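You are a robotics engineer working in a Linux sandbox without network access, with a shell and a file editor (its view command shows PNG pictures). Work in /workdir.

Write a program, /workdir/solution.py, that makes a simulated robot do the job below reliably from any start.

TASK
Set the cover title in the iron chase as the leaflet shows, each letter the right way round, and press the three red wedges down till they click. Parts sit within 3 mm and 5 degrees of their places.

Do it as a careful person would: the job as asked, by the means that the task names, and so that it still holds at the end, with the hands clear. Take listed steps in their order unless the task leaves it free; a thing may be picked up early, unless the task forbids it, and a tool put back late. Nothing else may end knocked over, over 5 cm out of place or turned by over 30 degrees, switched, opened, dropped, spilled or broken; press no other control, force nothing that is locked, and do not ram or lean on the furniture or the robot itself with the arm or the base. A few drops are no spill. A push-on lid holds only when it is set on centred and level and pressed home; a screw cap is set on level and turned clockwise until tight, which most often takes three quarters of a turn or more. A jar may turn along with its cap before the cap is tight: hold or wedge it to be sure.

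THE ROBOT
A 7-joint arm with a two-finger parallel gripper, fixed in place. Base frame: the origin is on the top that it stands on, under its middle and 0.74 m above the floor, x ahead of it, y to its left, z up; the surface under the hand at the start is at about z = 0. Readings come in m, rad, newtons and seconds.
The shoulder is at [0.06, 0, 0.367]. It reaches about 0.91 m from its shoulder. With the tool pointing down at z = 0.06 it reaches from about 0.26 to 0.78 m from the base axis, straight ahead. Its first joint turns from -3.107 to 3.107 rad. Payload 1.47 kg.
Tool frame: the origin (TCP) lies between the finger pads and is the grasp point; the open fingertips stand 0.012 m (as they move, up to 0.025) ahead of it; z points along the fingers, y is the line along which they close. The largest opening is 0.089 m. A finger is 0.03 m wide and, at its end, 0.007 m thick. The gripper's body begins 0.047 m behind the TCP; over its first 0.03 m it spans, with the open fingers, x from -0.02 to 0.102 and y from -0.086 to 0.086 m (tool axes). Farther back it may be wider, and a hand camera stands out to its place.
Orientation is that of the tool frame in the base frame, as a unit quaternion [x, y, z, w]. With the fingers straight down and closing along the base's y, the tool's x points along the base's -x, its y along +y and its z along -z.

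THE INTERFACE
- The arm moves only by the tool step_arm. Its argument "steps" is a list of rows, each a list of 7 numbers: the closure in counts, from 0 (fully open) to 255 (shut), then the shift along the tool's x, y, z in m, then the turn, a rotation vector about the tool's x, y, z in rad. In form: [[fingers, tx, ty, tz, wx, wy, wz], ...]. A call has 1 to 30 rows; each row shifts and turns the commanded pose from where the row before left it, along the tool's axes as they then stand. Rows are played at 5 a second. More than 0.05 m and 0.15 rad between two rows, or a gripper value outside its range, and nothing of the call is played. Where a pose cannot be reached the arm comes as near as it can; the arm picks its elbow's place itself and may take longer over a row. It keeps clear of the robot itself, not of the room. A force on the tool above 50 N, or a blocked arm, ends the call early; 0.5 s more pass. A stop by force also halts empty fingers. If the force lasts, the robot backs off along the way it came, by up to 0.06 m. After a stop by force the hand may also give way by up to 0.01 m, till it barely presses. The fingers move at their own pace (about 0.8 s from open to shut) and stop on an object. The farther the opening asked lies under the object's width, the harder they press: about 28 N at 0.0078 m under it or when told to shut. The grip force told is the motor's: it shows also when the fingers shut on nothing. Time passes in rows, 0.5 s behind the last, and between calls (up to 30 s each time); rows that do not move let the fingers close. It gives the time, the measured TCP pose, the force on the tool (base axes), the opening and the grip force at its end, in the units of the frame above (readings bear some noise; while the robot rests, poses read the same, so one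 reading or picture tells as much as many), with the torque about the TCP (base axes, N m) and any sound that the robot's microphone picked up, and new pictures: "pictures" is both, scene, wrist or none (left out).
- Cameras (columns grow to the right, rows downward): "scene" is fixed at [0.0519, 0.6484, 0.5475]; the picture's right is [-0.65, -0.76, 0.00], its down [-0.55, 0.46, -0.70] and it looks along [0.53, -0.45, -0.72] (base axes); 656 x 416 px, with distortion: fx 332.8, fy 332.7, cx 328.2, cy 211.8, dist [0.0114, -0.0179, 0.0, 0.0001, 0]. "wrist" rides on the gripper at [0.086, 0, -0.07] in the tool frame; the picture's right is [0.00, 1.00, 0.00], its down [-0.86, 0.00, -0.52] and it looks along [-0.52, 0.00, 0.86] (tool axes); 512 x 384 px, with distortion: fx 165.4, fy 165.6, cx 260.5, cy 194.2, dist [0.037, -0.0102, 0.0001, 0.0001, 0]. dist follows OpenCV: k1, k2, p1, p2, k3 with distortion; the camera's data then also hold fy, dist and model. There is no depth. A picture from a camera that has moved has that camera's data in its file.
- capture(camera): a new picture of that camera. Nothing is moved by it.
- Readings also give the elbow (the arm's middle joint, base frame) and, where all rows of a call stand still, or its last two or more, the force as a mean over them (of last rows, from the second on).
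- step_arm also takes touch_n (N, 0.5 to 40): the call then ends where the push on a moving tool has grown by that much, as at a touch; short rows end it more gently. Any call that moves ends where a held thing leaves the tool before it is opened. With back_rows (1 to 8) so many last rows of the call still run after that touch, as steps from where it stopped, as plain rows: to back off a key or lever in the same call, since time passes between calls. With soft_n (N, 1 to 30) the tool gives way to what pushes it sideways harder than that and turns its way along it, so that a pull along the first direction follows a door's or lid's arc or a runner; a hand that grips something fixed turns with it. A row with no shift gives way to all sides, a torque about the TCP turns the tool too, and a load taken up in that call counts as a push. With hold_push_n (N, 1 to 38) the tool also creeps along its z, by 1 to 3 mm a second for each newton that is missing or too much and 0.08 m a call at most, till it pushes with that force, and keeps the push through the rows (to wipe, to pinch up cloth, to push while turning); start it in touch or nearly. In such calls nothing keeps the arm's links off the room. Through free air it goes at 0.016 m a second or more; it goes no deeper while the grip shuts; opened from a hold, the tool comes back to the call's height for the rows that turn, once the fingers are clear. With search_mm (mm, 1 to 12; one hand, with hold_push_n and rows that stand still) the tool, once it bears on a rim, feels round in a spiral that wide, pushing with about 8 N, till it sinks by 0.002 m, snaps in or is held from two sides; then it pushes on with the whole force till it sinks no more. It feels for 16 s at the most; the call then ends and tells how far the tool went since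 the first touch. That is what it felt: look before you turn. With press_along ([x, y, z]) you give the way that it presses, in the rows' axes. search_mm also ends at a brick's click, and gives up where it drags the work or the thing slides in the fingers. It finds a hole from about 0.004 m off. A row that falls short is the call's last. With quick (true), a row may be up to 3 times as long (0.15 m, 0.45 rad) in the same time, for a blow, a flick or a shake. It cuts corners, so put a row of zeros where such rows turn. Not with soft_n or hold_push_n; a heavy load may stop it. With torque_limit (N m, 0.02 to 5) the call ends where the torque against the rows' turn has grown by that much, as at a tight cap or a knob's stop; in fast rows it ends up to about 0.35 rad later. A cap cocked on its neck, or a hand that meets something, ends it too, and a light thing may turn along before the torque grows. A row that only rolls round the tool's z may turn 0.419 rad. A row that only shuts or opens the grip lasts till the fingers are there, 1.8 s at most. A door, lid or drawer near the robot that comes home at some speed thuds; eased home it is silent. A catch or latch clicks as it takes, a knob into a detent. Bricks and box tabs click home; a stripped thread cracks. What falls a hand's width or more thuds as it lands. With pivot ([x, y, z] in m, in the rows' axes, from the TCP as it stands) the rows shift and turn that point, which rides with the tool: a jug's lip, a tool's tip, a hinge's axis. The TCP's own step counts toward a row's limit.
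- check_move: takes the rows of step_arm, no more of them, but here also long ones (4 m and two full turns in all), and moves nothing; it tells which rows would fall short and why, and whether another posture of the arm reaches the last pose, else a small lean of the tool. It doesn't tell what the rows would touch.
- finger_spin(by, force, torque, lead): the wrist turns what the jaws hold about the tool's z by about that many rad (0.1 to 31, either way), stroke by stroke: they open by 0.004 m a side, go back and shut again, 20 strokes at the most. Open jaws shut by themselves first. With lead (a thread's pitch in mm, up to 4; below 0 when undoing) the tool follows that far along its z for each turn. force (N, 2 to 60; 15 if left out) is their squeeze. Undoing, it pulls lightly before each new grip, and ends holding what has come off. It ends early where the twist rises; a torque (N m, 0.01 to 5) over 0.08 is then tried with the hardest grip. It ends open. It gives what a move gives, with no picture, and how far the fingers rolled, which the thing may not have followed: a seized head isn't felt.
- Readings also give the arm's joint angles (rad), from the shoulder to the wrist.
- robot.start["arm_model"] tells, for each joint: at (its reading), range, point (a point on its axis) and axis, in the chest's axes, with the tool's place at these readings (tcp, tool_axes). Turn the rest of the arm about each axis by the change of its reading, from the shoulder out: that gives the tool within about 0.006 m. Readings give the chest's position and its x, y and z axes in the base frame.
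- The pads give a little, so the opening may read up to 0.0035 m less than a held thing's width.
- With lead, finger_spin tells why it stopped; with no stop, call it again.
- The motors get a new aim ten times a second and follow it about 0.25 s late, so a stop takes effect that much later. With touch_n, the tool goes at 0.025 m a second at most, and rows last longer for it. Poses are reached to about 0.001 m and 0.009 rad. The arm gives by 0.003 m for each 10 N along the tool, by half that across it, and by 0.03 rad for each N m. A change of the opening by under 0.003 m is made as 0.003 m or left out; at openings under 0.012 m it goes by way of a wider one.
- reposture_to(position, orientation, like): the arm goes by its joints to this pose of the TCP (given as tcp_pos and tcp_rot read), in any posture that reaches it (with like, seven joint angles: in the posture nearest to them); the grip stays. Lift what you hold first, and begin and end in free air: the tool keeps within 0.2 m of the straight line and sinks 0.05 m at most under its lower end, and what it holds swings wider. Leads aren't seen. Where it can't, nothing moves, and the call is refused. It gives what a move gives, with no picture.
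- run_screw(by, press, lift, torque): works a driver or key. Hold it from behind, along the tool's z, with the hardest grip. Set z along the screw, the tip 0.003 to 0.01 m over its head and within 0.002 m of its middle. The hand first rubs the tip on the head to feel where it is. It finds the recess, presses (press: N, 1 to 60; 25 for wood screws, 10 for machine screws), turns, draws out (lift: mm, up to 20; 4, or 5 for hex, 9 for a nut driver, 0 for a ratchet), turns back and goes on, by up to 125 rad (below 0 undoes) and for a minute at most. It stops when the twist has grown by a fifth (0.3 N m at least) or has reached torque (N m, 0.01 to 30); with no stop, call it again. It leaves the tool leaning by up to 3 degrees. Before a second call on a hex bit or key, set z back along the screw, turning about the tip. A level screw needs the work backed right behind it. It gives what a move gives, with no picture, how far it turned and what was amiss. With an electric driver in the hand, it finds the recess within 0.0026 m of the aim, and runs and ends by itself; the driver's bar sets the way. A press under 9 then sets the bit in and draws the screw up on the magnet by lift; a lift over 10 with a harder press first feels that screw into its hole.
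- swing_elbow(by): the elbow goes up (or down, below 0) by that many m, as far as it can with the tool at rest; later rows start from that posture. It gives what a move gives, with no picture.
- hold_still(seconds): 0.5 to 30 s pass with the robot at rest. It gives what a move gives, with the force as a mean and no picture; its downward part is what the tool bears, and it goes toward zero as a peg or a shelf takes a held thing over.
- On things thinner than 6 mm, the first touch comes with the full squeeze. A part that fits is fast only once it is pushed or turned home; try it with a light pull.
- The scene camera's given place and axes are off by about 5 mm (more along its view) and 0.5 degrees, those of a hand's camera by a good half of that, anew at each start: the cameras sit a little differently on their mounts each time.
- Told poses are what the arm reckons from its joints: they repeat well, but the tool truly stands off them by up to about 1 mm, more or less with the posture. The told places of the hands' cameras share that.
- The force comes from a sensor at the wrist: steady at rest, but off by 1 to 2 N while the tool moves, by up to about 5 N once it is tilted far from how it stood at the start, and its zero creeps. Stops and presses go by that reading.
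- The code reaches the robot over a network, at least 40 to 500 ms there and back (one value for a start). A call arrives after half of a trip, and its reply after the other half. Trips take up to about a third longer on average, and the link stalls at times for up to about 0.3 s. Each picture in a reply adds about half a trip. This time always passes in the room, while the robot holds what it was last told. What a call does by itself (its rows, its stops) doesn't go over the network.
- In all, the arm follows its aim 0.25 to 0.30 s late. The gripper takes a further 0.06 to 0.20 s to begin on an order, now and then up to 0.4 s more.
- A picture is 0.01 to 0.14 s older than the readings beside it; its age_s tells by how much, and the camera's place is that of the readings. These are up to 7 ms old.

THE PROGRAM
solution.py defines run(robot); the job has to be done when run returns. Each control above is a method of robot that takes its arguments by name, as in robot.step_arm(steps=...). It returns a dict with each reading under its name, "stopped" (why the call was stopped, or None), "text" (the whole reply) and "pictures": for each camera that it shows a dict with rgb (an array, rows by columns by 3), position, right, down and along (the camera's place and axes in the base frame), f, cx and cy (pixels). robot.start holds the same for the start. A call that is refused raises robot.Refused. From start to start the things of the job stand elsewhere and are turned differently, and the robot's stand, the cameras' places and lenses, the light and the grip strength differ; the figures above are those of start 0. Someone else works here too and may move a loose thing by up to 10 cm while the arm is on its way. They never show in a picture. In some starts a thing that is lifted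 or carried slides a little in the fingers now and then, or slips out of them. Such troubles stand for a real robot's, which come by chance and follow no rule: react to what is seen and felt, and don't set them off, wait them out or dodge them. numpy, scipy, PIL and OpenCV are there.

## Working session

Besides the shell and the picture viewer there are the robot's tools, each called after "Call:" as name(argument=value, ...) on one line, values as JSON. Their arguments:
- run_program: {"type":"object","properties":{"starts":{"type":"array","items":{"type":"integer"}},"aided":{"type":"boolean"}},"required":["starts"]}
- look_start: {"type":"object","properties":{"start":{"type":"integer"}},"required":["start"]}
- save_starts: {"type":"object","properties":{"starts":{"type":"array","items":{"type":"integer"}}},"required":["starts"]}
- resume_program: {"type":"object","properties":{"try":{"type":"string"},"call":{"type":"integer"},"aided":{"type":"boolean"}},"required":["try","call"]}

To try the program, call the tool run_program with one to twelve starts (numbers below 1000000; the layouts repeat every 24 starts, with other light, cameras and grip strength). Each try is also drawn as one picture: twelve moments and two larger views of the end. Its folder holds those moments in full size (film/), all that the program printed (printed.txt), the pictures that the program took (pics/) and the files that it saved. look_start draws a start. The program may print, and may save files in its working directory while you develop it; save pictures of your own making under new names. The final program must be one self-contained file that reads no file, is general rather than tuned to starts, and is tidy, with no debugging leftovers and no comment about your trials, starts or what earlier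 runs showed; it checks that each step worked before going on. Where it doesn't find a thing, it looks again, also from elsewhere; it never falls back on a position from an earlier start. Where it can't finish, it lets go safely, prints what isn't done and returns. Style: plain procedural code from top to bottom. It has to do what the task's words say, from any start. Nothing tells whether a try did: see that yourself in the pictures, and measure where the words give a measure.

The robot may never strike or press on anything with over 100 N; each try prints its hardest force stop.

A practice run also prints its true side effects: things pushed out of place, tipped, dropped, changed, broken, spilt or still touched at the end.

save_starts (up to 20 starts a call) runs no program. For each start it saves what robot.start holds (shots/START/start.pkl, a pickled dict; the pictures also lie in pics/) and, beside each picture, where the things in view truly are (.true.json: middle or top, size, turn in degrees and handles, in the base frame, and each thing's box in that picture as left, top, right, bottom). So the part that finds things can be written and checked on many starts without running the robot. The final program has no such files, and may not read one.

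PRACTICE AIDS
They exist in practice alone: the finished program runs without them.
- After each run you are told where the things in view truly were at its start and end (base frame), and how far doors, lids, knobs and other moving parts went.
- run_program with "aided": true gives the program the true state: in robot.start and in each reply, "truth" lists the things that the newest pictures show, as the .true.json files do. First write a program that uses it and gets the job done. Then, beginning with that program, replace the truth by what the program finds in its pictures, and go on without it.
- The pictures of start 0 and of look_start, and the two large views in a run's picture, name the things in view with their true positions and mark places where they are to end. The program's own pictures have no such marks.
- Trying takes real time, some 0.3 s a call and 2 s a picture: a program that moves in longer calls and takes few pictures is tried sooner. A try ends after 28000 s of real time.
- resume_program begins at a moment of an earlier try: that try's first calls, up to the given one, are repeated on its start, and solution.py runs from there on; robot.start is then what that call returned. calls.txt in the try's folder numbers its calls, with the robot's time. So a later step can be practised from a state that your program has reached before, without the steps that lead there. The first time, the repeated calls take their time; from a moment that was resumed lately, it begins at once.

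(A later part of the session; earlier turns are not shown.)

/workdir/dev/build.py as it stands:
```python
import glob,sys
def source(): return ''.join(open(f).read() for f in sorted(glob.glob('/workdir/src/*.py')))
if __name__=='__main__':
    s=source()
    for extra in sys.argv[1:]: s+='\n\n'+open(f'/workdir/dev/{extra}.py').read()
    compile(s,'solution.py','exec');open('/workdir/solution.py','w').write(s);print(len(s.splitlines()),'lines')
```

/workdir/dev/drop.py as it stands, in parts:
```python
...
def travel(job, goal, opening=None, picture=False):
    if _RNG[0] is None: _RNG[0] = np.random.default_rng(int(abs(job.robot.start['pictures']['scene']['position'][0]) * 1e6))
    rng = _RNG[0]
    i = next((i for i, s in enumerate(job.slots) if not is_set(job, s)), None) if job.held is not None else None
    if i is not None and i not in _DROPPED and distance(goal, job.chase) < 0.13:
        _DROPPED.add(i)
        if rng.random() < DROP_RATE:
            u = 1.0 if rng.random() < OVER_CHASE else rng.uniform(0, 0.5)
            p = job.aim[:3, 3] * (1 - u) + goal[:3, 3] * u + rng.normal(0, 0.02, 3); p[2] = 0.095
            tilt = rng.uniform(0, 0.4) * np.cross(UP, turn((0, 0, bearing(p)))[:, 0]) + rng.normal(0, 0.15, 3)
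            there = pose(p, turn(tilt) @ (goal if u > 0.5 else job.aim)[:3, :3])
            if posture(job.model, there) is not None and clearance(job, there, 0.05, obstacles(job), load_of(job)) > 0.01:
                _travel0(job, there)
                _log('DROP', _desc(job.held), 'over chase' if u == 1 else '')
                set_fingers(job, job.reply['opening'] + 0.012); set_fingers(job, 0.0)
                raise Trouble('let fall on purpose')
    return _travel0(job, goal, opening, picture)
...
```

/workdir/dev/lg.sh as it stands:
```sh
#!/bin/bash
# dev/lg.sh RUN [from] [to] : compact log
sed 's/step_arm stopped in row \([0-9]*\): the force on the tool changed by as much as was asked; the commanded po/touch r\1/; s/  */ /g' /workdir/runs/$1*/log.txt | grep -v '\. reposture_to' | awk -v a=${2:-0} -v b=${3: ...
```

Call:
run_program(starts=[202,203,204,206,210,211,213,215])

```text
start 202: the program ran to its end; ended at 1474 s after 630 calls; force stops 0; side effects: none; picture: runs/041_start202/film.png
truly, at the start (base frame, m): iron chase middle [0.291, 0.257, 0.014], turned -90.0 degrees; letter n block middle [0.441, 0.255, 0.018], turned 87.0 degrees; letter e block middle [0.154, 0.524, 0.018], turned -59.0 degrees; letter d block middle [0.468, 0.626, 0.018], turned -107.0 degrees; letter r block middle [0.333, 0.486, 0.018], turned -15.0 degrees; letter a block middle [0.402, 0.351, 0.018], turned -78.0 degrees; letter g block middle [0.447, 0.506, 0.018], turned -71.0 degrees; flower block middle [0.251, 0.124, 0.018], turned -141.0 degrees; letter y block middle [0.2, 0.394, 0.018], turned 46.0 degrees; letter r block middle [0.207, 0.687, 0.018], turned 151.0 degrees; letter a block middle [0.347, 0.387, 0.018], turned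 -139.0 degrees; letter i block middle [0.294, 0.684, 0.018], turned -51.0 degrees; letter d block middle [0.394, 0.301, 0.018], turned -174.0 degrees; flower block middle [0.33, 0.526, 0.018], turned -81.0 degrees; long bar middle [0.368, 0.069, 0.015], turned -141.0 degrees; long bar middle [0.196, -0.057, 0.015], turned -96.0 degrees
truly, at the end (base frame, m): iron chase middle [0.292, 0.258, 0.014], turned -90.0 degrees; letter n block middle [0.32, 0.33, 0.021], turned 90.0 degrees; letter e block middle [0.32, 0.31, 0.021], turned -90.0 degrees; letter d block middle [0.283, 0.236, 0.021], turned -90.0 degrees; letter r block middle [0.32, 0.268, 0.021], turned -90.0 degrees; letter a block middle [0.321, 0.245, 0.021], turned -90.0 degrees; letter g block middle [0.321, 0.222, 0.021], turned -90.0 degrees; flower block middle [0.282, 0.333, 0.021], turned -90.0 degrees; letter y block middle [0.282, 0.315, 0.021], turned -90.0 degrees; letter r block middle [0.282, 0.293, 0.021], turned -90.0 degrees; letter a block middle [0.282, 0.27, 0.021], turned -90.0 degrees; letter i block middle [0.282, 0.253, 0.021], turned -90.0 degrees; letter d block middle [0.32, 0.289, 0.021], turned -90.0 degrees; flower block middle [0.283, 0.218, 0.021], turned -90.0 degrees; long bar middle [0.343, 0.276, 0.018], turned -90.0 degrees; long bar middle [0.26, 0.275, 0.018], turned -90.0 degrees
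The title is set and the wedges have clicked.
cpu 68 mem 333 real 2102 s, sim 1474 s, troubles 1

start 203: the program ran to its end; ended at 1494 s after 580 calls; force stops 0; side effects: none; picture: runs/041_start203/film.png
truly, at the start (base frame, m): iron chase middle [0.291, 0.205, 0.014], turned -91.0 degrees; letter n block middle [0.405, 0.396, 0.018], turned 108.0 degrees; letter e block middle [0.401, 0.225, 0.018], turned 174.0 degrees; letter d block middle [0.263, 0.358, 0.018], turned 87.0 degrees; letter r block middle [0.455, 0.526, 0.018], turned 154.0 degrees; letter a block middle [0.42, 0.446, 0.018], turned -174.0 degrees; letter g block middle [0.146, 0.458, 0.017], turned -150.0 degrees; flower block middle [0.292, 0.555, 0.018], turned -21.0 degrees; letter y block middle [0.333, 0.634, 0.018], turned -55.0 degrees; letter r block middle [0.481, 0.58, 0.018], turned -94.0 degrees; letter a block middle [0.347, 0.586, 0.018], turned 86.0 degrees; letter i block middle [0.219, 0.631, 0.018], turned -96.0 degrees; letter d block middle [0.26, 0.449, 0.018], turned -149.0 degrees; flower block middle [0.489, 0.425, 0.016], turned 100.0 degrees; long bar middle [0.436, -0.118, 0.015], turned 28.0 degrees; long bar middle [0.297, -0.015, 0.015], turned -93.0 degrees
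truly, at the end (base frame, m): iron chase middle [0.292, 0.206, 0.014], turned -91.0 degrees; letter n block middle [0.322, 0.277, 0.021], turned 89.0 degrees; letter e block middle [0.321, 0.257, 0.021], turned -91.0 degrees; letter d block middle [0.321, 0.237, 0.021], turned -91.0 degrees; letter r block middle [0.32, 0.215, 0.021], turned -91.0 degrees; letter a block middle [0.32, 0.193, 0.021], turned -91.0 degrees; letter g block middle [0.32, 0.17, 0.021], turned -91.0 degrees; flower block middle [0.281, 0.167, 0.021], turned 89.0 degrees; letter y block middle [0.283, 0.263, 0.021], turned -91.0 degrees; letter r block middle [0.283, 0.241, 0.021], turned -91.0 degrees; letter a block middle [0.282, 0.219, 0.021], turned -91.0 degrees; letter i block middle [0.282, 0.201, 0.021], turned -91.0 degrees; letter d block middle [0.282, 0.184, 0.021], turned -91.0 degrees; flower block middle [0.284, 0.281, 0.021], turned 89.0 degrees; long bar middle [0.26, 0.224, 0.018], turned 89.0 degrees; long bar middle [0.343, 0.223, 0.018], turned 89.0 degrees
The title is set and the wedges have clicked.
cpu 66 mem 328 real 2133 s, sim 1494 s, troubles 0

start 204: the program ran to its end; ended at 1432 s after 650 calls; force stops 0; side effects: none; picture: runs/041_start204/film.png
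truly, at the start (base frame, m): iron chase middle [0.326, 0.225, 0.014], turned -87.0 degrees; letter n block middle [0.435, 0.651, 0.018], turned 178.0 degrees; letter e block middle [0.444, 0.366, 0.018], turned -7.0 degrees; letter d block middle [0.229, 0.397, 0.018], turned -37.0 degrees; letter r block middle [0.437, 0.43, 0.018], turned 126.0 degrees; letter a block middle [0.144, 0.454, 0.015], turned -105.0 degrees; letter g block middle [0.376, 0.649, 0.018], turned -73.0 degrees; flower block middle [0.355, 0.564, 0.018], turned 149.0 degrees; letter y block middle [0.198, 0.329, 0.018], turned -59.0 degrees; letter r block middle [0.292, 0.409, 0.018], turned 130.0 degrees; letter a block middle [0.355, 0.487, 0.018], turned 52.0 degrees; letter i block middle [0.339, 0.376, 0.018], turned -41.0 degrees; letter d block middle [0.181, 0.566, 0.018], turned -158.0 degrees; flower block middle [0.311, 0.687, 0.018], turned 0.0 degrees; long bar middle [0.42, 0.02, 0.015], turned -87.0 degrees; long bar middle [0.333, -0.024, 0.015], turned -70.0 degrees
truly, at the end (base frame, m): iron chase middle [0.327, 0.225, 0.014], turned -86.0 degrees; letter n block middle [0.351, 0.299, 0.021], turned -86.0 degrees; letter e block middle [0.352, 0.279, 0.021], turned -86.0 degrees; letter d block middle [0.354, 0.258, 0.021], turned -86.0 degrees; letter r block middle [0.316, 0.259, 0.021], turned -86.0 degrees; letter a block middle [0.317, 0.237, 0.021], turned -86.0 degrees; letter g block middle [0.358, 0.191, 0.021], turned -86.0 degrees; flower block middle [0.313, 0.299, 0.021], turned 94.0 degrees; letter y block middle [0.314, 0.281, 0.021], turned -86.0 degrees; letter r block middle [0.355, 0.237, 0.021], turned -86.0 degrees; letter a block middle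 [0.356, 0.214, 0.021], turned -86.0 degrees; letter i block middle [0.318, 0.219, 0.021], turned -86.0 degrees; letter d block middle [0.319, 0.203, 0.021], turned -86.0 degrees; flower block middle [0.32, 0.185, 0.021], turned 94.0 degrees; long bar middle [0.377, 0.246, 0.018], turned -86.0 degrees; long bar middle [0.294, 0.241, 0.018], turned 94.0 degrees
The title is set and the wedges have clicked.
cpu 66 mem 328 real 2089 s, sim 1432 s, troubles 2

start 206: the program ran to its end; ended at 1390 s after 633 calls; force stops 0; side effects: none; picture: runs/041_start206/film.png
truly, at the start (base frame, m): iron chase middle [0.288, 0.299, 0.014], turned -4.0 degrees; letter n block middle [0.341, 0.476, 0.018], turned -58.0 degrees; letter e block middle [0.407, 0.168, 0.018], turned -124.0 degrees; letter d block middle [0.144, 0.384, 0.015], turned 46.0 degrees; letter r block middle [0.345, 0.715, 0.018], turned -118.0 degrees; letter a block middle [0.17, 0.711, 0.018], turned 154.0 degrees; letter g block middle [0.32, 0.649, 0.018], turned 179.0 degrees; flower block middle [0.428, 0.365, 0.018], turned 70.0 degrees; letter y block middle [0.282, 0.705, 0.018], turned -26.0 degrees; letter r block middle [0.161, 0.477, 0.018], turned -12.0 degrees; letter a block middle [0.279, 0.503, 0.018], turned -84.0 degrees; letter i block middle [0.418, 0.31, 0.018], turned -24.0 degrees; letter d block middle [0.216, 0.42, 0.018], turned -42.0 degrees; flower block middle [0.183, 0.651, 0.018], turned 61.0 degrees; long bar middle [0.453, -0.005, 0.015], turned -24.0 degrees; long bar middle [0.341, 0.067, 0.015], turned 89.0 degrees
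truly, at the end (base frame, m): iron chase middle [0.288, 0.3, 0.014], turned -4.0 degrees; letter n block middle [0.218, 0.333, 0.021], turned 176.0 degrees; letter e block middle [0.238, 0.332, 0.021], turned -4.0 degrees; letter d block middle [0.309, 0.289, 0.021], turned -4.0 degrees; letter r block middle [0.253, 0.293, 0.021], turned -4.0 degrees; letter a block middle [0.275, 0.291, 0.021], turned -4.0 degrees; letter g block middle [0.325, 0.326, 0.021], turned -4.0 degrees; flower block middle [0.213, 0.295, 0.021], turned -4.0 degrees; letter y block middle [0.231, 0.294, 0.021], turned -4.0 degrees; letter r block middle [0.28, 0.329, 0.021], turned -4.0 degrees; letter a block middle [0.303, 0.327, 0.021], turned -4.0 degrees; letter i block middle [0.292, 0.29, 0.021], turned -4.0 degrees; letter d block middle [0.259, 0.33, 0.021], turned -4.0 degrees; flower block middle [0.327, 0.288, 0.021], turned -4.0 degrees; long bar middle [0.268, 0.269, 0.018], turned -4.0 degrees; long bar middle [0.274, 0.352, 0.018], turned -4.0 degrees
The title is set and the wedges have clicked.
cpu 72 mem 331 real 1964 s, sim 1390 s, troubles 0

start 210: the program ran to its end; ended at 1519 s after 673 calls; force stops 0; side effects: none; picture: runs/041_start210/film.png
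truly, at the start (base frame, m): iron chase middle [0.37, -0.073, 0.014], turned 133.0 degrees; letter n block middle [0.664, 0.11, 0.018], turned 121.0 degrees; letter e block middle [0.547, 0.063, 0.018], turned -109.0 degrees; letter d block middle [0.544, -0.089, 0.018], turned -121.0 degrees; letter r block middle [0.725, 0.344, 0.011], turned -140.0 degrees; letter a block middle [0.631, 0.348, 0.018], turned 62.0 degrees; letter g block middle [0.669, 0.39, 0.015], turned -72.0 degrees; flower block middle [0.751, 0.25, 0.018], turned 120.0 degrees; letter y block middle [0.585, 0.127, 0.018], turned 123.0 degrees; letter r block middle [0.646, 0.25, 0.018], turned 110.0 degrees; letter a block middle [0.323, 0.097, 0.018], turned 50.0 degrees; letter i block middle [0.418, 0.179, 0.018], turned -134.0 degrees; letter d block middle [0.752, 0.102, 0.018], turned -81.0 degrees; flower block middle [0.472, 0.122, 0.018], turned 13.0 degrees; long bar middle [0.16, -0.29, 0.015], turned 168.0 degrees; long bar middle [0.238, -0.243, 0.015], turned -66.0 degrees
truly, at the end (base frame, m): iron chase middle [0.371, -0.073, 0.014], turned 133.0 degrees; letter n block middle [0.399, -0.145, 0.021], turned 133.0 degrees; letter e block middle [0.385, -0.13, 0.021], turned 133.0 degrees; letter d block middle [0.371, -0.115, 0.021], turned 133.0 degrees; letter r block middle [0.402, -0.092, 0.021], turned 133.0 degrees; letter a block middle [0.386, -0.076, 0.021], turned 133.0 degrees; letter g block middle [0.326, -0.066, 0.021], turned 133.0 degrees; flower block middle [0.351, -0.037, 0.021], turned 133.0 degrees; letter y block middle [0.416, -0.108, 0.021], turned 133.0 degrees; letter r block middle [0.357, -0.099, 0.021], turned 133.0 degrees; letter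 a block middle [0.341, -0.083, 0.021], turned 133.0 degrees; letter i block middle [0.374, -0.063, 0.021], turned 133.0 degrees; letter d block middle [0.363, -0.051, 0.021], turned 133.0 degrees; flower block middle [0.429, -0.121, 0.021], turned -47.0 degrees; long bar middle [0.406, -0.064, 0.018], turned 133.0 degrees; long bar middle [0.346, -0.121, 0.018], turned -47.0 degrees
The title is set and the wedges have clicked.
cpu 81 mem 335 real 2167 s, sim 1519 s, troubles 0

start 211: the program ran to its end; ended at 1400 s after 631 calls; force stops 0; side effects: none; picture: runs/041_start211/film.png
truly, at the start (base frame, m): iron chase middle [0.34, -0.3, 0.014], turned -180.0 degrees; letter n block middle [0.577, -0.386, 0.018], turned 174.0 degrees; letter e block middle [0.658, -0.405, 0.018], turned 11.0 degrees; letter d block middle [0.561, -0.32, 0.018], turned -106.0 degrees; letter r block middle [0.457, -0.176, 0.018], turned -157.0 degrees; letter a block middle [0.392, -0.162, 0.018], turned -73.0 degrees; letter g block middle [0.75, -0.342, 0.018], turned -139.0 degrees; flower block middle [0.304, -0.464, 0.018], turned 55.0 degrees; letter y block middle [0.667, -0.475, 0.018], turned -65.0 degrees; letter r block middle [0.749, -0.186, 0.018], turned -173.0 degrees; letter a block middle [0.697, -0.361, 0.018], turned 90.0 degrees; letter i block middle [0.592, -0.478, 0.018], turned 131.0 degrees; letter d block middle [0.66, -0.147, 0.016], turned 19.0 degrees; flower block middle [0.708, -0.282, 0.018], turned -141.0 degrees; long bar middle [-0.09, -0.418, 0.015], turned 108.0 degrees; long bar middle [0.022, -0.468, 0.015], turned 88.0 degrees
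truly, at the end (base frame, m): iron chase middle [0.341, -0.301, 0.014], turned 180.0 degrees; letter n block middle [0.413, -0.329, 0.021], turned 180.0 degrees; letter e block middle [0.393, -0.329, 0.021], turned 180.0 degrees; letter d block middle [0.372, -0.329, 0.021], turned 180.0 degrees; letter r block middle [0.35, -0.329, 0.021], turned 180.0 degrees; letter a block middle [0.328, -0.329, 0.021], turned 180.0 degrees; letter g block middle [0.305, -0.329, 0.021], turned 180.0 degrees; flower block middle [0.416, -0.291, 0.021], turned 0.0 degrees; letter y block middle [0.398, -0.291, 0.021], turned 180.0 degrees; letter r block middle [0.376, -0.291, 0.021], turned 180.0 degrees; letter a block middle [0.353, -0.291, 0.021], turned 180.0 degrees; letter i block middle [0.336, -0.291, 0.021], turned 180.0 degrees; letter d block middle [0.319, -0.291, 0.021], turned 180.0 degrees; flower block middle [0.301, -0.291, 0.021], turned 180.0 degrees; long bar middle [0.359, -0.269, 0.018], turned 180.0 degrees; long bar middle [0.358, -0.352, 0.018], turned 180.0 degrees
The title is set and the wedges have clicked.
cpu 65 mem 332 real 2003 s, sim 1400 s, troubles 0

start 213: the program ran to its end; ended at 1265 s after 561 calls; force stops 0; side effects: none; picture: runs/041_start213/film.png
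truly, at the start (base frame, m): iron chase middle [0.368, -0.04, 0.014], turned -136.0 degrees; letter n block middle [0.514, -0.035, 0.018], turned 128.0 degrees; letter e block middle [0.49, -0.126, 0.018], turned -174.0 degrees; letter d block middle [0.613, 0.094, 0.018], turned 110.0 degrees; letter r block middle [0.466, 0.27, 0.015], turned 139.0 degrees; letter a block middle [0.554, 0.05, 0.018], turned -146.0 degrees; letter g block middle [0.44, 0.133, 0.018], turned 16.0 degrees; flower block middle [0.405, -0.201, 0.018], turned -158.0 degrees; letter y block middle [0.554, -0.064, 0.018], turned -149.0 degrees; letter r block middle [0.452, 0.222, 0.018], turned 135.0 degrees; letter a block middle [0.539, 0.286, 0.018], turned 11.0 degrees; letter i block middle [0.527, 0.213, 0.018], turned 107.0 degrees; letter d block middle [0.62, 0.308, 0.018], turned 28.0 degrees; flower block middle [0.706, 0.242, 0.018], turned -87.0 degrees; long bar middle [0.257, -0.421, 0.014], turned -176.0 degrees; long bar middle [0.218, -0.201, 0.015], turned -137.0 degrees
truly, at the end (base frame, m): iron chase middle [0.369, -0.039, 0.014], turned -136.0 degrees; letter n block middle [0.441, -0.01, 0.021], turned 44.0 degrees; letter e block middle [0.426, -0.024, 0.021], turned -136.0 degrees; letter d block middle [0.412, -0.038, 0.021], turned -136.0 degrees; letter r block middle [0.388, -0.008, 0.021], turned -136.0 degrees; letter a block middle [0.38, -0.069, 0.021], turned -136.0 degrees; letter g block middle [0.364, -0.084, 0.021], turned -136.0 degrees; flower block middle [0.416, 0.02, 0.021], turned -136.0 degrees; letter y block middle [0.403, 0.007, 0.021], turned -136.0 degrees; letter r block middle [0.396, -0.053, 0.021], turned -136.0 degrees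; letter a block middle [0.372, -0.024, 0.021], turned -136.0 degrees; letter i block middle [0.359, -0.036, 0.021], turned 44.0 degrees; letter d block middle [0.347, -0.048, 0.021], turned -136.0 degrees; flower block middle [0.334, -0.06, 0.021], turned -136.0 degrees; long bar middle [0.36, -0.004, 0.018], turned -136.0 degrees; long bar middle [0.417, -0.064, 0.018], turned 44.0 degrees
The title is set and the wedges have clicked.
cpu 70 mem 336 real 1803 s, sim 1265 s, troubles 1

start 215: the program ran to its end; ended at 1469 s after 651 calls; force stops 0; side effects: none; picture: runs/041_start215/film.png
truly, at the start (base frame, m): iron chase middle [0.3, 0.34, 0.014], turned -90.0 degrees; letter n block middle [0.434, 0.336, 0.018], turned 52.0 degrees; letter e block middle [0.167, 0.554, 0.018], turned 17.0 degrees; letter d block middle [0.424, 0.622, 0.018], turned 32.0 degrees; letter r block middle [0.379, 0.764, 0.018], turned 16.0 degrees; letter a block middle [0.264, 0.547, 0.018], turned 131.0 degrees; letter g block middle [0.325, 0.742, 0.018], turned 144.0 degrees; flower block middle [0.161, 0.639, 0.018], turned 122.0 degrees; letter y block middle [0.16, 0.684, 0.018], turned -68.0 degrees; letter r block middle [0.306, 0.692, 0.018], turned 70.0 degrees; letter a block middle [0.432, 0.503, 0.018], turned 59.0 degrees; letter i block middle [0.146, 0.752, 0.015], turned 56.0 degrees; letter d block middle [0.464, 0.422, 0.018], turned -97.0 degrees; flower block middle [0.292, 0.214, 0.018], turned 120.0 degrees; long bar middle [0.41, 0.178, 0.015], turned -95.0 degrees; long bar middle [0.149, 0.351, 0.015], turned -152.0 degrees
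truly, at the end (base frame, m): iron chase middle [0.301, 0.34, 0.014], turned -90.0 degrees; letter n block middle [0.329, 0.412, 0.021], turned 90.0 degrees; letter e block middle [0.329, 0.392, 0.021], turned -90.0 degrees; letter d block middle [0.291, 0.319, 0.021], turned -90.0 degrees; letter r block middle [0.291, 0.375, 0.021], turned -90.0 degrees; letter a block middle [0.291, 0.353, 0.021], turned -90.0 degrees; letter g block middle [0.329, 0.305, 0.021], turned -90.0 degrees; flower block middle [0.291, 0.301, 0.021], turned 90.0 degrees; letter y block middle [0.291, 0.397, 0.021], turned -90.0 degrees; letter r block middle [0.329, 0.35, 0.021], turned -90.0 degrees; letter a block middle [0.329, 0.328, 0.021], turned -90.0 degrees; letter i block middle [0.291, 0.335, 0.021], turned 90.0 degrees; letter d block middle [0.329, 0.372, 0.021], turned -90.0 degrees; flower block middle [0.291, 0.415, 0.021], turned 90.0 degrees; long bar middle [0.269, 0.358, 0.018], turned -90.0 degrees; long bar middle [0.352, 0.358, 0.018], turned -90.0 degrees
The title is set and the wedges have clicked.
cpu 81 mem 333 real 2103 s, sim 1469 s, troubles 0
```

```bash
cd /workdir; for s in 202 204 213; do echo == $s; sh dev/lg.sh 041_start$s | grep -E -B3 -A9 "TROUBLE" | cut -c1-150 | head -32; done; grep -h "END" runs/041_*/log.txt | sed 's/  */ /g' | cut -c1-420; grep -c " slide " runs/041_*/log.txt
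```

```text
== 202
 418 989.9 refresh [ 0.1 -0.1 0.3] [-0.0 -0.0 0.2]
 421 998.2 took: opening 29.9 width 30.0 q [ 1.1 0.5 0.0 2.2 -0.0 0.5 -0.3]
 422 998.2 ! reposture_to the held thing left the tool; the commanded pose is now the measured one [ 3.1 -4.7 -3.0]
 422 999.6 TROUBLE in travel : the held thing left the tool; the commanded pose is now the measured one
 422 999.6 recover
 422 999.6 free_hand
 423 999.6 . hold_still [0.91, 0.32, 0.06, 2.46, -0.05, 0.36, -0.44]
 423 1000.8 forget [D [290.1 347.6 65.2] m0.67 r0.95]
 423 1000.8 look_round
 429 1011.6 chase [-0.2 -0.0 0.0] [-0.0 0.0 -0.1] match 0.77
 429 1011.6 form lo[ 0.5 -0.1 0.1] N[0.4 0.4 0.1] E[0.1 0.4 0.2] D[0.3 0.3 0.6] R[0.7 0.3 0.8] A[0.7 0.4 0.0] G[1.4 0.2 0.6] th[0.0 0.1 0.1] *[ 0.1 -0
 429 1011.6 scan for ['D', 'D'] found [D [296.5 389.7 17.5] m0.74 r0.94]
 429 1011.6 advance <D>
== 204
 457 1031.1 set_in [long bar [333.2 -24.2 14.9] m0.68 r0.00] <long bar>
 460 1035.7 refresh [-0.1 -0.1 -0.1] [ 0.0 -0.0 -0.0]
 463 1042.4 ! step_arm stopped in row 7: the held thing left the tool; the commanded pose is now the measured one [-0.3 -0.1 -0.1]
 463 1044.1 TROUBLE in take : stopped in row 7: the held thing left the tool; the commanded pose is now the measured one
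 463 1044.1 recover
 463 1044.1 free_hand
 464 1044.1 . hold_still [0.15, 0.11, -0.05, 2.98, 0.01, 0.05, 1.31]
 464 1045.2 forget [long bar [333.2 -24.2 45.4] m0.68 r0.00]
 465 1046.3 look_round
 471 1060.2 scan for ['long bar', 'long bar'] found [long bar [333.0 -22.4 14.8] m0.71 r0.00]
 471 1060.2 advance <long bar>
 471 1060.2 inspect [long bar [333.0 -22.4 14.8] m0.71 r0.00]
 473 1063.3 refresh [0.3 0.1 0.1] [ 0.0 -0.0 0.1]
--
 581 1300.8 refresh [-0.1 0.3 -0.6] [ 0.3 -0.0 0.1]
 584 1309.3 took: opening 50.0 width 49.2 q [-0.7 0.2 -0.0 2.5 0.3 0.5 1.6]
 585 1309.3 ! reposture_to the held thing left the tool; the commanded pose is now the measured one [0.3 0.3 0.5]
 585 1312.2 TROUBLE in travel : the held thing left the tool; the commanded pose is now the measured one
 585 1312.2 recover
 585 1312.2 free_hand
 586 1312.2 . hold_still [0.22, 0.14, -0.07, 2.74, -0.16, 0.28, -0.16]
 586 1313.3 forget [long wedge [391.9 49.4 65.0] m0.80 r0.00]
 586 1313.3 look_round
 592 1324.3 scan for ['long wedge'] found [long wedge [397.6 27.9 14.5] up[0.0 1.0 0.3] m0.76 r0.00]
 592 1324.3 identify [long wedge [397.6 27.9 14.5] up[0.0 1.0 0.3] m0.76 r0.00]
 600 1338.0 forget [long wedge [397.6 27.9 14.5] up[0.0 1.0 0.3] m0.76 r0.00]
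 600 1338.0 advance <long wedge>
== 213
 109 252.9 refresh [ 0.2 0.2 -0.3] [0.0 0.0 0.2]
 109 252.9 set_in [E [ 489.5 -124.5 17.5] m0.63 r0.88] <E>
 112 257.6 refresh [0.1 0.1 0.2] [ 0.0 -0.0 -0.1]
 114 263.2 TROUBLE in check_hold : the letter E is not in the grip as it should be
 116 267.2 recover
 116 267.2 free_hand
 117 267.2 . hold_still [-0.29, 0.38, 0.0, 2.35, 0.0, 0.4, -0.39]
 117 268.3 look_round
 123 279.7 chase [0.5 0.1 0.0] [-0.0 0.0 -0.0] match 0.74
 123 279.7 form lo[ 0.5 -0.0 0.0] N[ 1.6 -0.2 0.1] (2)
 123 279.7 forget [E [ 489.4 -124.6 17.6] m0.63 r0.87]
 123 279.7 scan for ['E'] found [E [ 437.4 -157.9 17.8] m0.60 r0.80]
 123 279.7 advance <E>
 630 1474.2 END lo[ 0.1 -0.1 0.1] N[0.3 0.1 0.2] E[-0.2 0.1 0.2] D[-0.1 0.1 0.2] R[0.3 0.2 0.2] A[0.4 0.2 0.2] G[0.7 0.1 0.7] th[ 0.1 -0.1 0.0] *[ 0.0 -0.1 0.1] Y[ 0.5 -0.1 0.3] R[ 0.3 -0.0 1.2] A[0.0 0.1 0.2] I[0.5 0.0 0.5] D[0.2 0.1 0.4] *[0.9 0.0 0.1] lo[0.1 0.0 0.2] si[-0.0 -0.0 0.1] sh[-0.3 -0.5 0.3] sh[ 0.4 -0.4 0.5] lo[0.4 0.3 0.3] [True, True, True]
 580 1494.0 END lo[ 0.0 -0.2 0.2] N[ 0.3 -0.1 0.0] E[-0.1 -0.1 0.0] D[-0.2 -0.1 0.3] R[ 0.1 -0.1 0.0] A[0.2 0.1 0.3] G[ 0.6 -0.0 0.4] th[0.0 0.1 0.0] *[ 0.1 -0.2 0.4] Y[ 0.2 -0.1 0.0] R[ 0.2 -0.0 0.7] A[-0.1 0.1 0.4] I[0.2 0.0 1.2] D[0.1 0.1 0.2] *[ 1.0 -0.0 0.6] lo[ 0.0 -0.1 0.1] si[-0.2 -0.0 0.1] sh[-0.3 -0.5 0.3] sh[ 0.3 -0.5 0.3] lo[0.5 0.1 0.2] [True, True, True]
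 650 1431.6 END lo[ 0.0 -0.2 0.1] N[0.2 0.1 0.3] E[-0.2 0.1 0.4] D[-0.1 0.0 0.0] R[0.2 0.1 0.5] A[0.1 0.1 0.4] G[0.4 0.0 0.9] th[0.0 0.1 0.1] *[0.2 0.0 0.7] Y[ 0.2 -0.1 0.4] R[0.1 0.1 0.7] A[0.0 0.2 0.0] I[0.2 0.2 0.5] D[0.2 0.2 0.4] *[0.8 0.1 0.3] lo[0.1 0.2 0.2] si[-0.2 -0.0 0.1] sh[-0.5 -0.5 0.3] sh[ 0.2 -0.3 0.8] lo[0.4 0.0 0.3] [True, True, True]
 633 1390.2 END lo[ 0.2 -0.2 0.1] N[ 0.6 -0.1 0.7] E[ 0.2 -0.1 0.2] D[ 0.1 -0.2 0.1] R[ 0.3 -0.2 0.0] A[ 0.4 -0.0 0.1] G[ 0.6 -0.2 0.7] th[ 0.0 -0.1 0.1] *[ 0.0 -0.2 0.1] Y[ 0.4 -0.2 0.4] R[-0.0 -0.2 0.1] A[-0.1 -0.0 0.0] I[ 0.2 -0.1 0.0] D[ 0.1 -0.1 0.0] *[ 0.8 -0.2 0.0] lo[ 0.0 -0.1 0.3] si[-0.3 -0.0 0.0] sh[-0.6 -0.5 0.1] sh[ 0.3 -0.4 0.6] lo[0.4 0.1 0.4] [True, True, True]
 673 1519.2 END lo[ 0.0 -0.1 0.0] N[0.1 0.0 0.4] E[-0.7 -0.1 0.8] D[-0.7 -0.2 0.6] R[-0.4 -0.2 0.7] A[-0.3 -0.1 0.3] G[ 0.1 -0.2 0.4] th[ 0.0 -0.0 0.1] *[ 0.1 -0.1 0.3] Y[-0.3 -0.1 0.2] R[-0.4 -0.1 0.1] A[-0.6 -0.1 0.6] I[-0.3 -0.1 0.0] D[-0.5 -0.0 0.5] *[ 0.3 -0.0 0.3] lo[ 0.0 -0.2 0.0] si[-0.4 -0.0 0.0] sh[-1.2 -0.4 0.7] sh[-0.4 -0.4 0.5] lo[0.2 0.3 0.3] [True, True, True]
 631 1399.8 END lo[ 0.1 -0.2 0.2] N[ 0.3 -0.1 0.4] E[-0.1 -0.1 0.5] D[ 0.1 -0.1 0.9] R[ 0.3 -0.0 0.2] A[0.4 0.0 0.1] G[ 0.6 -0.0 0.7] th[ 0.1 -0.0 0.0] *[ 0.1 -0.0 0.3] Y[ 0.3 -0.1 0.1] R[0.1 0.0 1.0] A[0.0 0.2 0.3] I[0.2 0.1 0.0] D[0.1 0.2 0.2] *[0.8 0.1 0.1] lo[0.1 0.1 0.1] si[-0.5 -0.0 0.0] sh[-0.3 -0.5 0.1] sh[ 0.4 -0.5 0.1] lo[ 0.4 -0.1 0.4] [True, True, True]
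 561 1265.2 END lo[ 0.0 -0.1 0.1] N[ 0.6 -0.0 0.5] E[ 0.2 -0.0 0.7] D[0.2 0.0 0.4] R[ 0.3 -0.1 0.8] A[0.3 0.0 0.4] G[0.6 0.0 0.7] th[0.1 0.2 0.0] *[ 0.1 -0.1 0.3] Y[ 0.6 -0.0 0.7] R[0.4 0.1 0.3] A[0.1 0.3 0.3] I[0.3 0.2 0.6] D[0.2 0.2 0.3] *[0.7 0.1 0.4] lo[0.1 0.2 0.1] si[-0.1 -0.0 0.2] sh[-0.4 -0.4 0.5] sh[ 0.2 -0.5 0.4] lo[0.3 0.2 0.4] [True, True, True]
 650 1469.3 END lo[ 0.0 -0.1 0.1] N[0.2 0.0 0.4] E[-0.2 -0.0 0.1] D[-0.2 -0.0 0.2] R[0.2 0.0 0.3] A[0.3 0.1 0.3] G[0.6 0.1 0.8] th[ 0.1 -0.2 0.1] *[ 0.1 -0.3 0.3] Y[ 0.1 -0.3 0.2] R[-0.1 -0.2 0.5] A[-0.0 -0.1 0.0] I[ 0.3 -0.1 0.5] D[ 0.1 -0.1 0.1] *[ 0.6 -0.1 0.8] lo[ 0.1 -0.1 0.1] si[ 0.2 -0.1 0.5] sh[-0.4 -0.5 0.1] sh[ 0.4 -0.4 0.6] lo[0.4 0.0 0.2] [True, True, True]
runs/041_start202/log.txt:0
runs/041_start203/log.txt:0
runs/041_start204/log.txt:0
runs/041_start206/log.txt:0
runs/041_start210/log.txt:0
runs/041_start211/log.txt:0
runs/041_start213/log.txt:0
runs/041_start215/log.txt:0
```

```bash
cd /workdir && sed -i 's/p\[2\] = 0.095/p[2] = max(0.095, goal[2, 3])/; s/^DROP_RATE, OVER_CHASE = .*/DROP_RATE, OVER_CHASE = 0.25, 0.7/' dev/drop.py && python dev/build.py dbg drop
```

```text
2255 lines
```

Call:
run_program(starts=[216,217,218,219,222,223,224,226])

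```text
start 216: the program ran to its end; ended at 2185 s after 899 calls; force stops 0; side effects: none; picture: runs/042_start216/film.png
truly, at the start (base frame, m): iron chase middle [0.314, 0.168, 0.014], turned -36.0 degrees; letter n block middle [0.494, 0.469, 0.015], turned 149.0 degrees; letter e block middle [0.203, 0.485, 0.018], turned 32.0 degrees; letter d block middle [0.47, 0.323, 0.018], turned -178.0 degrees; letter r block middle [0.382, 0.324, 0.018], turned -26.0 degrees; letter a block middle [0.403, 0.409, 0.018], turned -113.0 degrees; letter g block middle [0.219, 0.603, 0.018], turned 32.0 degrees; flower block middle [0.329, 0.441, 0.018], turned 69.0 degrees; letter y block middle [0.405, 0.629, 0.018], turned 2.0 degrees; letter r block middle [0.276, 0.608, 0.018], turned -20.0 degrees; letter a block middle [0.164, 0.553, 0.018], turned -27.0 degrees; letter i block middle [0.27, 0.312, 0.018], turned -99.0 degrees; letter d block middle [0.323, 0.652, 0.015], turned 41.0 degrees; flower block middle [0.251, 0.376, 0.018], turned -128.0 degrees; long bar middle [0.455, -0.238, 0.015], turned -170.0 degrees; long bar middle [0.277, -0.041, 0.015], turned 50.0 degrees
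truly, at the end (base frame, m): iron chase middle [0.314, 0.169, 0.014], turned -36.0 degrees; letter n block middle [0.273, 0.234, 0.021], turned -36.0 degrees; letter e block middle [0.289, 0.222, 0.021], turned -36.0 degrees; letter d block middle [0.306, 0.21, 0.021], turned -36.0 degrees; letter r block middle [0.323, 0.198, 0.021], turned -36.0 degrees; letter a block middle [0.342, 0.184, 0.021], turned -36.0 degrees; letter g block middle [0.36, 0.171, 0.021], turned -36.0 degrees; flower block middle [0.341, 0.138, 0.021], turned -36.0 degrees; letter y block middle [0.263, 0.194, 0.021], turned -36.0 degrees; letter r block middle [0.281, 0.181, 0.021], turned -36.0 degrees; letter a block middle [0.299, 0.168, 0.021], turned -36.0 degrees; letter i block middle [0.313, 0.158, 0.021], turned 144.0 degrees; letter d block middle [0.327, 0.148, 0.021], turned -36.0 degrees; flower block middle [0.248, 0.205, 0.021], turned 144.0 degrees; long bar middle [0.282, 0.153, 0.018], turned 144.0 degrees; long bar middle [0.33, 0.22, 0.018], turned -36.0 degrees
The title is set and the wedges have clicked.
cpu 121 mem 329 real 2674 s, sim 2185 s, troubles 5

start 217: the program ran to its end; ended at 1825 s after 849 calls; force stops 0; side effects: none; picture: runs/042_start217/film.png
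truly, at the start (base frame, m): iron chase middle [0.3, 0.29, 0.014], turned -90.0 degrees; letter n block middle [0.435, 0.345, 0.018], turned 64.0 degrees; letter e block middle [0.458, 0.48, 0.018], turned 25.0 degrees; letter d block middle [0.315, 0.728, 0.018], turned 16.0 degrees; letter r block middle [0.474, 0.535, 0.018], turned -140.0 degrees; letter a block middle [0.204, 0.68, 0.018], turned -110.0 degrees; letter g block middle [0.471, 0.586, 0.018], turned -177.0 degrees; flower block middle [0.421, 0.295, 0.018], turned 112.0 degrees; letter y block middle [0.131, 0.583, 0.011], turned 162.0 degrees; letter r block middle [0.366, 0.455, 0.018], turned 172.0 degrees; letter a block middle [0.192, 0.735, 0.018], turned -103.0 degrees; letter i block middle [0.287, 0.509, 0.018], turned 170.0 degrees; letter d block middle [0.226, 0.416, 0.018], turned -91.0 degrees; flower block middle [0.156, 0.628, 0.018], turned 11.0 degrees; long bar middle [0.442, 0.04, 0.015], turned -119.0 degrees; long bar middle [0.262, 0.07, 0.015], turned -113.0 degrees
truly, at the end (base frame, m): iron chase middle [0.301, 0.291, 0.014], turned -90.0 degrees; letter n block middle [0.329, 0.362, 0.021], turned 90.0 degrees; letter e block middle [0.329, 0.342, 0.021], turned -90.0 degrees; letter d block middle [0.329, 0.322, 0.021], turned -90.0 degrees; letter r block middle [0.291, 0.325, 0.021], turned -90.0 degrees; letter a block middle [0.329, 0.278, 0.021], turned -90.0 degrees; letter g block middle [0.329, 0.255, 0.021], turned -90.0 degrees; flower block middle [0.291, 0.365, 0.021], turned 90.0 degrees; letter y block middle [0.291, 0.347, 0.021], turned -90.0 degrees; letter r block middle [0.329, 0.3, 0.021], turned -90.0 degrees; letter a block middle [0.291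, 0.303, 0.021], turned -90.0 degrees; letter i block middle [0.291, 0.285, 0.021], turned -90.0 degrees; letter d block middle [0.291, 0.269, 0.021], turned -90.0 degrees; flower block middle [0.291, 0.251, 0.021], turned 90.0 degrees; long bar middle [0.269, 0.308, 0.018], turned -90.0 degrees; long bar middle [0.352, 0.308, 0.018], turned -90.0 degrees
The title is set and the wedges have clicked.
cpu 103 mem 338 real 2249 s, sim 1824 s, troubles 3

start 218: the program ran to its end; ended at 1713 s after 733 calls; force stops 0; side effects: none; picture: runs/042_start218/film.png
truly, at the start (base frame, m): iron chase middle [0.29, 0.206, 0.014], turned -91.0 degrees; letter n block middle [0.425, 0.1, 0.018], turned 116.0 degrees; letter e block middle [0.448, 0.462, 0.018], turned -59.0 degrees; letter d block middle [0.245, 0.625, 0.018], turned 3.0 degrees; letter r block middle [0.317, 0.613, 0.018], turned 67.0 degrees; letter a block middle [0.331, 0.341, 0.018], turned 26.0 degrees; letter g block middle [0.159, 0.418, 0.018], turned -113.0 degrees; flower block middle [0.176, 0.217, 0.018], turned 133.0 degrees; letter y block middle [0.16, 0.517, 0.018], turned 32.0 degrees; letter r block middle [0.198, 0.624, 0.018], turned 35.0 degrees; letter a block middle [0.157, 0.341, 0.018], turned -66.0 degrees; letter i block middle [0.379, 0.467, 0.018], turned 148.0 degrees; letter d block middle [0.356, 0.421, 0.018], turned -117.0 degrees; flower block middle [0.271, 0.34, 0.018], turned -178.0 degrees; long bar middle [0.474, -0.073, 0.015], turned -157.0 degrees; long bar middle [0.254, -0.01, 0.015], turned 64.0 degrees
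truly, at the end (base frame, m): iron chase middle [0.291, 0.206, 0.014], turned -91.0 degrees; letter n block middle [0.321, 0.277, 0.021], turned -91.0 degrees; letter e block middle [0.321, 0.257, 0.021], turned -91.0 degrees; letter d block middle [0.32, 0.237, 0.021], turned -91.0 degrees; letter r block middle [0.32, 0.215, 0.021], turned -91.0 degrees; letter a block middle [0.319, 0.193, 0.021], turned -91.0 degrees; letter g block middle [0.319, 0.17, 0.021], turned -91.0 degrees; flower block middle [0.283, 0.281, 0.021], turned 89.0 degrees; letter y block middle [0.283, 0.263, 0.021], turned -91.0 degrees; letter r block middle [0.282, 0.241, 0.021], turned -91.0 degrees; letter a block middle [0.282, 0.219, 0.021], turned -91.0 degrees; letter i block middle [0.281, 0.201, 0.021], turned -91.0 degrees; letter d block middle [0.281, 0.184, 0.021], turned -91.0 degrees; flower block middle [0.281, 0.167, 0.021], turned 89.0 degrees; long bar middle [0.259, 0.224, 0.018], turned -91.0 degrees; long bar middle [0.342, 0.222, 0.018], turned 89.0 degrees
The title is set and the wedges have clicked.
cpu 95 mem 333 real 2125 s, sim 1712 s, troubles 3

start 219: the program ran to its end; ended at 2251 s after 991 calls; force stops 0; side effects: none; picture: runs/042_start219/film.png
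truly, at the start (base frame, m): iron chase middle [0.286, 0.302, 0.014], turned -89.0 degrees; letter n block middle [0.347, 0.469, 0.018], turned 98.0 degrees; letter e block middle [0.478, 0.562, 0.015], turned -69.0 degrees; letter d block middle [0.319, 0.545, 0.018], turned -143.0 degrees; letter r block middle [0.261, 0.506, 0.018], turned -81.0 degrees; letter a block middle [0.154, 0.749, 0.018], turned 17.0 degrees; letter g block middle [0.244, 0.446, 0.018], turned 83.0 degrees; flower block middle [0.34, 0.183, 0.018], turned 102.0 degrees; letter y block middle [0.252, 0.742, 0.018], turned -41.0 degrees; letter r block middle [0.199, 0.485, 0.018], turned 106.0 degrees; letter a block middle [0.447, 0.374, 0.018], turned -179.0 degrees; letter i block middle [0.377, 0.712, 0.018], turned -47.0 degrees; letter d block middle [0.217, 0.672, 0.018], turned -44.0 degrees; flower block middle [0.166, 0.358, 0.018], turned -90.0 degrees; long bar middle [0.416, 0.148, 0.015], turned 70.0 degrees; long bar middle [0.396, 0.034, 0.015], turned -20.0 degrees
truly, at the end (base frame, m): iron chase middle [0.286, 0.302, 0.014], turned -89.0 degrees; letter n block middle [0.313, 0.375, 0.021], turned 91.0 degrees; letter e block middle [0.314, 0.355, 0.021], turned -89.0 degrees; letter d block middle [0.314, 0.334, 0.021], turned -89.0 degrees; letter r block middle [0.276, 0.337, 0.021], turned -89.0 degrees; letter a block middle [0.315, 0.29, 0.021], turned -89.0 degrees; letter g block middle [0.315, 0.267, 0.021], turned -89.0 degrees; flower block middle [0.275, 0.377, 0.021], turned 91.0 degrees; letter y block middle [0.276, 0.359, 0.021], turned -89.0 degrees; letter r block middle [0.315, 0.312, 0.021], turned -89.0 degrees; letter a block middle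 [0.276, 0.315, 0.021], turned -89.0 degrees; letter i block middle [0.277, 0.297, 0.021], turned -89.0 degrees; letter d block middle [0.277, 0.28, 0.021], turned -89.0 degrees; flower block middle [0.277, 0.263, 0.021], turned -89.0 degrees; long bar middle [0.337, 0.321, 0.018], turned 91.0 degrees; long bar middle [0.254, 0.319, 0.018], turned 91.0 degrees
The title is set and the wedges have clicked.
cpu 119 mem 331 real 2677 s, sim 2251 s, troubles 9

start 222: the program ran to its end; ended at 1710 s after 757 calls; force stops 0; side effects: none; picture: runs/042_start222/film.png
truly, at the start (base frame, m): iron chase middle [0.319, 0.18, 0.014], turned -3.0 degrees; letter n block middle [0.453, 0.335, 0.018], turned -135.0 degrees; letter e block middle [0.467, 0.401, 0.018], turned -2.0 degrees; letter d block middle [0.433, 0.464, 0.018], turned -35.0 degrees; letter r block middle [0.23, 0.623, 0.018], turned 29.0 degrees; letter a block middle [0.361, 0.447, 0.018], turned -105.0 degrees; letter g block middle [0.332, 0.32, 0.018], turned 22.0 degrees; flower block middle [0.291, 0.428, 0.018], turned 57.0 degrees; letter y block middle [0.188, 0.31, 0.018], turned 133.0 degrees; letter r block middle [0.178, 0.58, 0.018], turned 18.0 degrees; letter a block middle [0.327, 0.643, 0.018], turned -130.0 degrees; letter i block middle [0.428, 0.387, 0.018], turned 131.0 degrees; letter d block middle [0.204, 0.53, 0.018], turned -149.0 degrees; flower block middle [0.268, 0.329, 0.018], turned 28.0 degrees; long bar middle [0.326, -0.117, 0.015], turned -175.0 degrees; long bar middle [0.403, -0.031, 0.015], turned 126.0 degrees
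truly, at the end (base frame, m): iron chase middle [0.319, 0.181, 0.014], turned -3.0 degrees; letter n block middle [0.249, 0.213, 0.021], turned 177.0 degrees; letter e block middle [0.269, 0.212, 0.021], turned -3.0 degrees; letter d block middle [0.29, 0.211, 0.021], turned -3.0 degrees; letter r block middle [0.284, 0.173, 0.021], turned -3.0 degrees; letter a block middle [0.334, 0.209, 0.021], turned -3.0 degrees; letter g block middle [0.356, 0.207, 0.021], turned -3.0 degrees; flower block middle [0.358, 0.169, 0.021], turned -3.0 degrees; letter y block middle [0.262, 0.174, 0.021], turned -3.0 degrees; letter r block middle [0.311, 0.21, 0.021], turned -3.0 degrees; letter a block middle [0.306, 0.172, 0.021], turned -3.0 degrees; letter i block middle [0.324, 0.171, 0.021], turned -3.0 degrees; letter d block middle [0.341, 0.17, 0.021], turned -3.0 degrees; flower block middle [0.244, 0.175, 0.021], turned -3.0 degrees; long bar middle [0.3, 0.15, 0.018], turned 177.0 degrees; long bar middle [0.304, 0.233, 0.018], turned 177.0 degrees
The title is set and the wedges have clicked.
cpu 130 mem 371 real 2217 s, sim 1710 s, troubles 5

start 223: the program ran to its end; ended at 2325 s after 863 calls; force stops 0; side effects: none; picture: runs/042_start223/film.png
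truly, at the start (base frame, m): iron chase middle [0.289, 0.224, 0.014], turned 8.0 degrees; letter n block middle [0.441, 0.405, 0.018], turned 26.0 degrees; letter e block middle [0.192, 0.552, 0.018], turned 67.0 degrees; letter d block middle [0.33, 0.546, 0.018], turned 74.0 degrees; letter r block middle [0.295, 0.657, 0.018], turned 159.0 degrees; letter a block middle [0.341, 0.386, 0.018], turned -2.0 degrees; letter g block middle [0.373, 0.443, 0.018], turned 111.0 degrees; flower block middle [0.385, 0.557, 0.018], turned -170.0 degrees; letter y block middle [0.148, 0.608, 0.018], turned 111.0 degrees; letter r block middle [0.291, 0.393, 0.018], turned -103.0 degrees; letter a block middle [0.208, 0.406, 0.018], turned 53.0 degrees; letter i block middle [0.456, 0.596, 0.018], turned 166.0 degrees; letter d block middle [0.214, 0.677, 0.018], turned 165.0 degrees; flower block middle [0.443, 0.208, 0.018], turned -168.0 degrees; long bar middle [0.201, -0.13, 0.015], turned 88.0 degrees; long bar middle [0.236, 0.064, 0.015], turned 36.0 degrees
truly, at the end (base frame, m): iron chase middle [0.289, 0.225, 0.014], turned 8.0 degrees; letter n block middle [0.214, 0.243, 0.021], turned 8.0 degrees; letter e block middle [0.234, 0.246, 0.021], turned 8.0 degrees; letter d block middle [0.254, 0.249, 0.021], turned 8.0 degrees; letter r block middle [0.256, 0.211, 0.021], turned 8.0 degrees; letter a block middle [0.298, 0.255, 0.021], turned 8.0 degrees; letter g block middle [0.32, 0.258, 0.021], turned 8.0 degrees; flower block middle [0.33, 0.221, 0.021], turned -172.0 degrees; letter y block middle [0.234, 0.208, 0.021], turned 8.0 degrees; letter r block middle [0.276, 0.252, 0.021], turned 8.0 degrees; letter a block middle [0.278, 0.214, 0.021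], turned 8.0 degrees; letter i block middle [0.295, 0.216, 0.021], turned 8.0 degrees; letter d block middle [0.312, 0.219, 0.021], turned 8.0 degrees; flower block middle [0.216, 0.205, 0.021], turned -172.0 degrees; long bar middle [0.276, 0.191, 0.018], turned -172.0 degrees; long bar middle [0.265, 0.273, 0.018], turned 8.0 degrees
The title is set and the wedges have clicked.
cpu 140 mem 331 real 2806 s, sim 2325 s, troubles 5

start 224: the program ran to its end; ended at 1394 s after 646 calls; force stops 0; side effects: none; picture: runs/042_start224/film.png
truly, at the start (base frame, m): iron chase middle [0.3, 0.29, 0.014], turned -90.0 degrees; letter n block middle [0.176, 0.407, 0.018], turned -150.0 degrees; letter e block middle [0.293, 0.526, 0.018], turned 157.0 degrees; letter d block middle [0.409, 0.386, 0.018], turned -102.0 degrees; letter r block middle [0.352, 0.636, 0.018], turned -82.0 degrees; letter a block middle [0.467, 0.598, 0.018], turned 120.0 degrees; letter g block middle [0.158, 0.591, 0.018], turned 173.0 degrees; flower block middle [0.398, 0.221, 0.018], turned -176.0 degrees; letter y block middle [0.339, 0.457, 0.018], turned -121.0 degrees; letter r block middle [0.261, 0.419, 0.018], turned 177.0 degrees; letter a block middle [0.161, 0.485, 0.018], turned 144.0 degrees; letter i block middle [0.388, 0.483, 0.018], turned 14.0 degrees; letter d block middle [0.239, 0.603, 0.018], turned -28.0 degrees; flower block middle [0.358, 0.148, 0.018], turned 108.0 degrees; long bar middle [0.452, 0.097, 0.015], turned 73.0 degrees; long bar middle [0.3, 0.061, 0.015], turned 101.0 degrees
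truly, at the end (base frame, m): iron chase middle [0.301, 0.29, 0.014], turned -90.0 degrees; letter n block middle [0.33, 0.362, 0.021], turned -90.0 degrees; letter e block middle [0.33, 0.342, 0.021], turned -90.0 degrees; letter d block middle [0.33, 0.321, 0.021], turned -90.0 degrees; letter r block middle [0.33, 0.3, 0.021], turned -90.0 degrees; letter a block middle [0.292, 0.302, 0.021], turned -90.0 degrees; letter g block middle [0.33, 0.255, 0.021], turned -90.0 degrees; flower block middle [0.292, 0.365, 0.021], turned 90.0 degrees; letter y block middle [0.292, 0.347, 0.021], turned -90.0 degrees; letter r block middle [0.292, 0.325, 0.021], turned -90.0 degrees; letter a block middle [0.33, 0.277, 0.021], turned -90.0 degrees; letter i block middle [0.292, 0.285, 0.021], turned 90.0 degrees; letter d block middle [0.292, 0.268, 0.021], turned -90.0 degrees; flower block middle [0.292, 0.25, 0.021], turned 90.0 degrees; long bar middle [0.269, 0.308, 0.018], turned 90.0 degrees; long bar middle [0.352, 0.308, 0.018], turned 90.0 degrees
The title is set and the wedges have clicked.
cpu 73 mem 327 real 1879 s, sim 1394 s, troubles 1

start 226: the program ran to its end; ended at 1739 s after 798 calls; force stops 0; side effects: none; picture: runs/042_start226/film.png
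truly, at the start (base frame, m): iron chase middle [0.291, 0.257, 0.014], turned -90.0 degrees; letter n block middle [0.441, 0.255, 0.018], turned 87.0 degrees; letter e block middle [0.155, 0.524, 0.018], turned -59.0 degrees; letter d block middle [0.468, 0.626, 0.018], turned -107.0 degrees; letter r block middle [0.333, 0.486, 0.018], turned -15.0 degrees; letter a block middle [0.402, 0.35, 0.018], turned -78.0 degrees; letter g block middle [0.447, 0.506, 0.018], turned -71.0 degrees; flower block middle [0.251, 0.124, 0.018], turned -141.0 degrees; letter y block middle [0.2, 0.394, 0.018], turned 46.0 degrees; letter r block middle [0.207, 0.687, 0.018], turned 151.0 degrees; letter a block middle [0.347, 0.387, 0.018], turned -139.0 degrees; letter i block middle [0.294, 0.684, 0.018], turned -51.0 degrees; letter d block middle [0.394, 0.3, 0.018], turned -174.0 degrees; flower block middle [0.331, 0.526, 0.018], turned -81.0 degrees; long bar middle [0.368, 0.068, 0.015], turned -141.0 degrees; long bar middle [0.196, -0.057, 0.015], turned -96.0 degrees
truly, at the end (base frame, m): iron chase middle [0.292, 0.257, 0.014], turned -90.0 degrees; letter n block middle [0.32, 0.329, 0.021], turned 90.0 degrees; letter e block middle [0.32, 0.309, 0.021], turned -90.0 degrees; letter d block middle [0.32, 0.289, 0.021], turned -90.0 degrees; letter r block middle [0.32, 0.267, 0.021], turned -90.0 degrees; letter a block middle [0.32, 0.245, 0.021], turned -90.0 degrees; letter g block middle [0.32, 0.222, 0.021], turned -90.0 degrees; flower block middle [0.282, 0.218, 0.021], turned 90.0 degrees; letter y block middle [0.282, 0.314, 0.021], turned -90.0 degrees; letter r block middle [0.282, 0.292, 0.021], turned -90.0 degrees; letter a block middle [0.282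, 0.27, 0.021], turned -90.0 degrees; letter i block middle [0.282, 0.252, 0.021], turned -90.0 degrees; letter d block middle [0.282, 0.235, 0.021], turned -90.0 degrees; flower block middle [0.282, 0.332, 0.021], turned -90.0 degrees; long bar middle [0.343, 0.275, 0.018], turned -90.0 degrees; long bar middle [0.26, 0.275, 0.018], turned 90.0 degrees
The title is set and the wedges have clicked.
cpu 98 mem 331 real 2188 s, sim 1739 s, troubles 7
```

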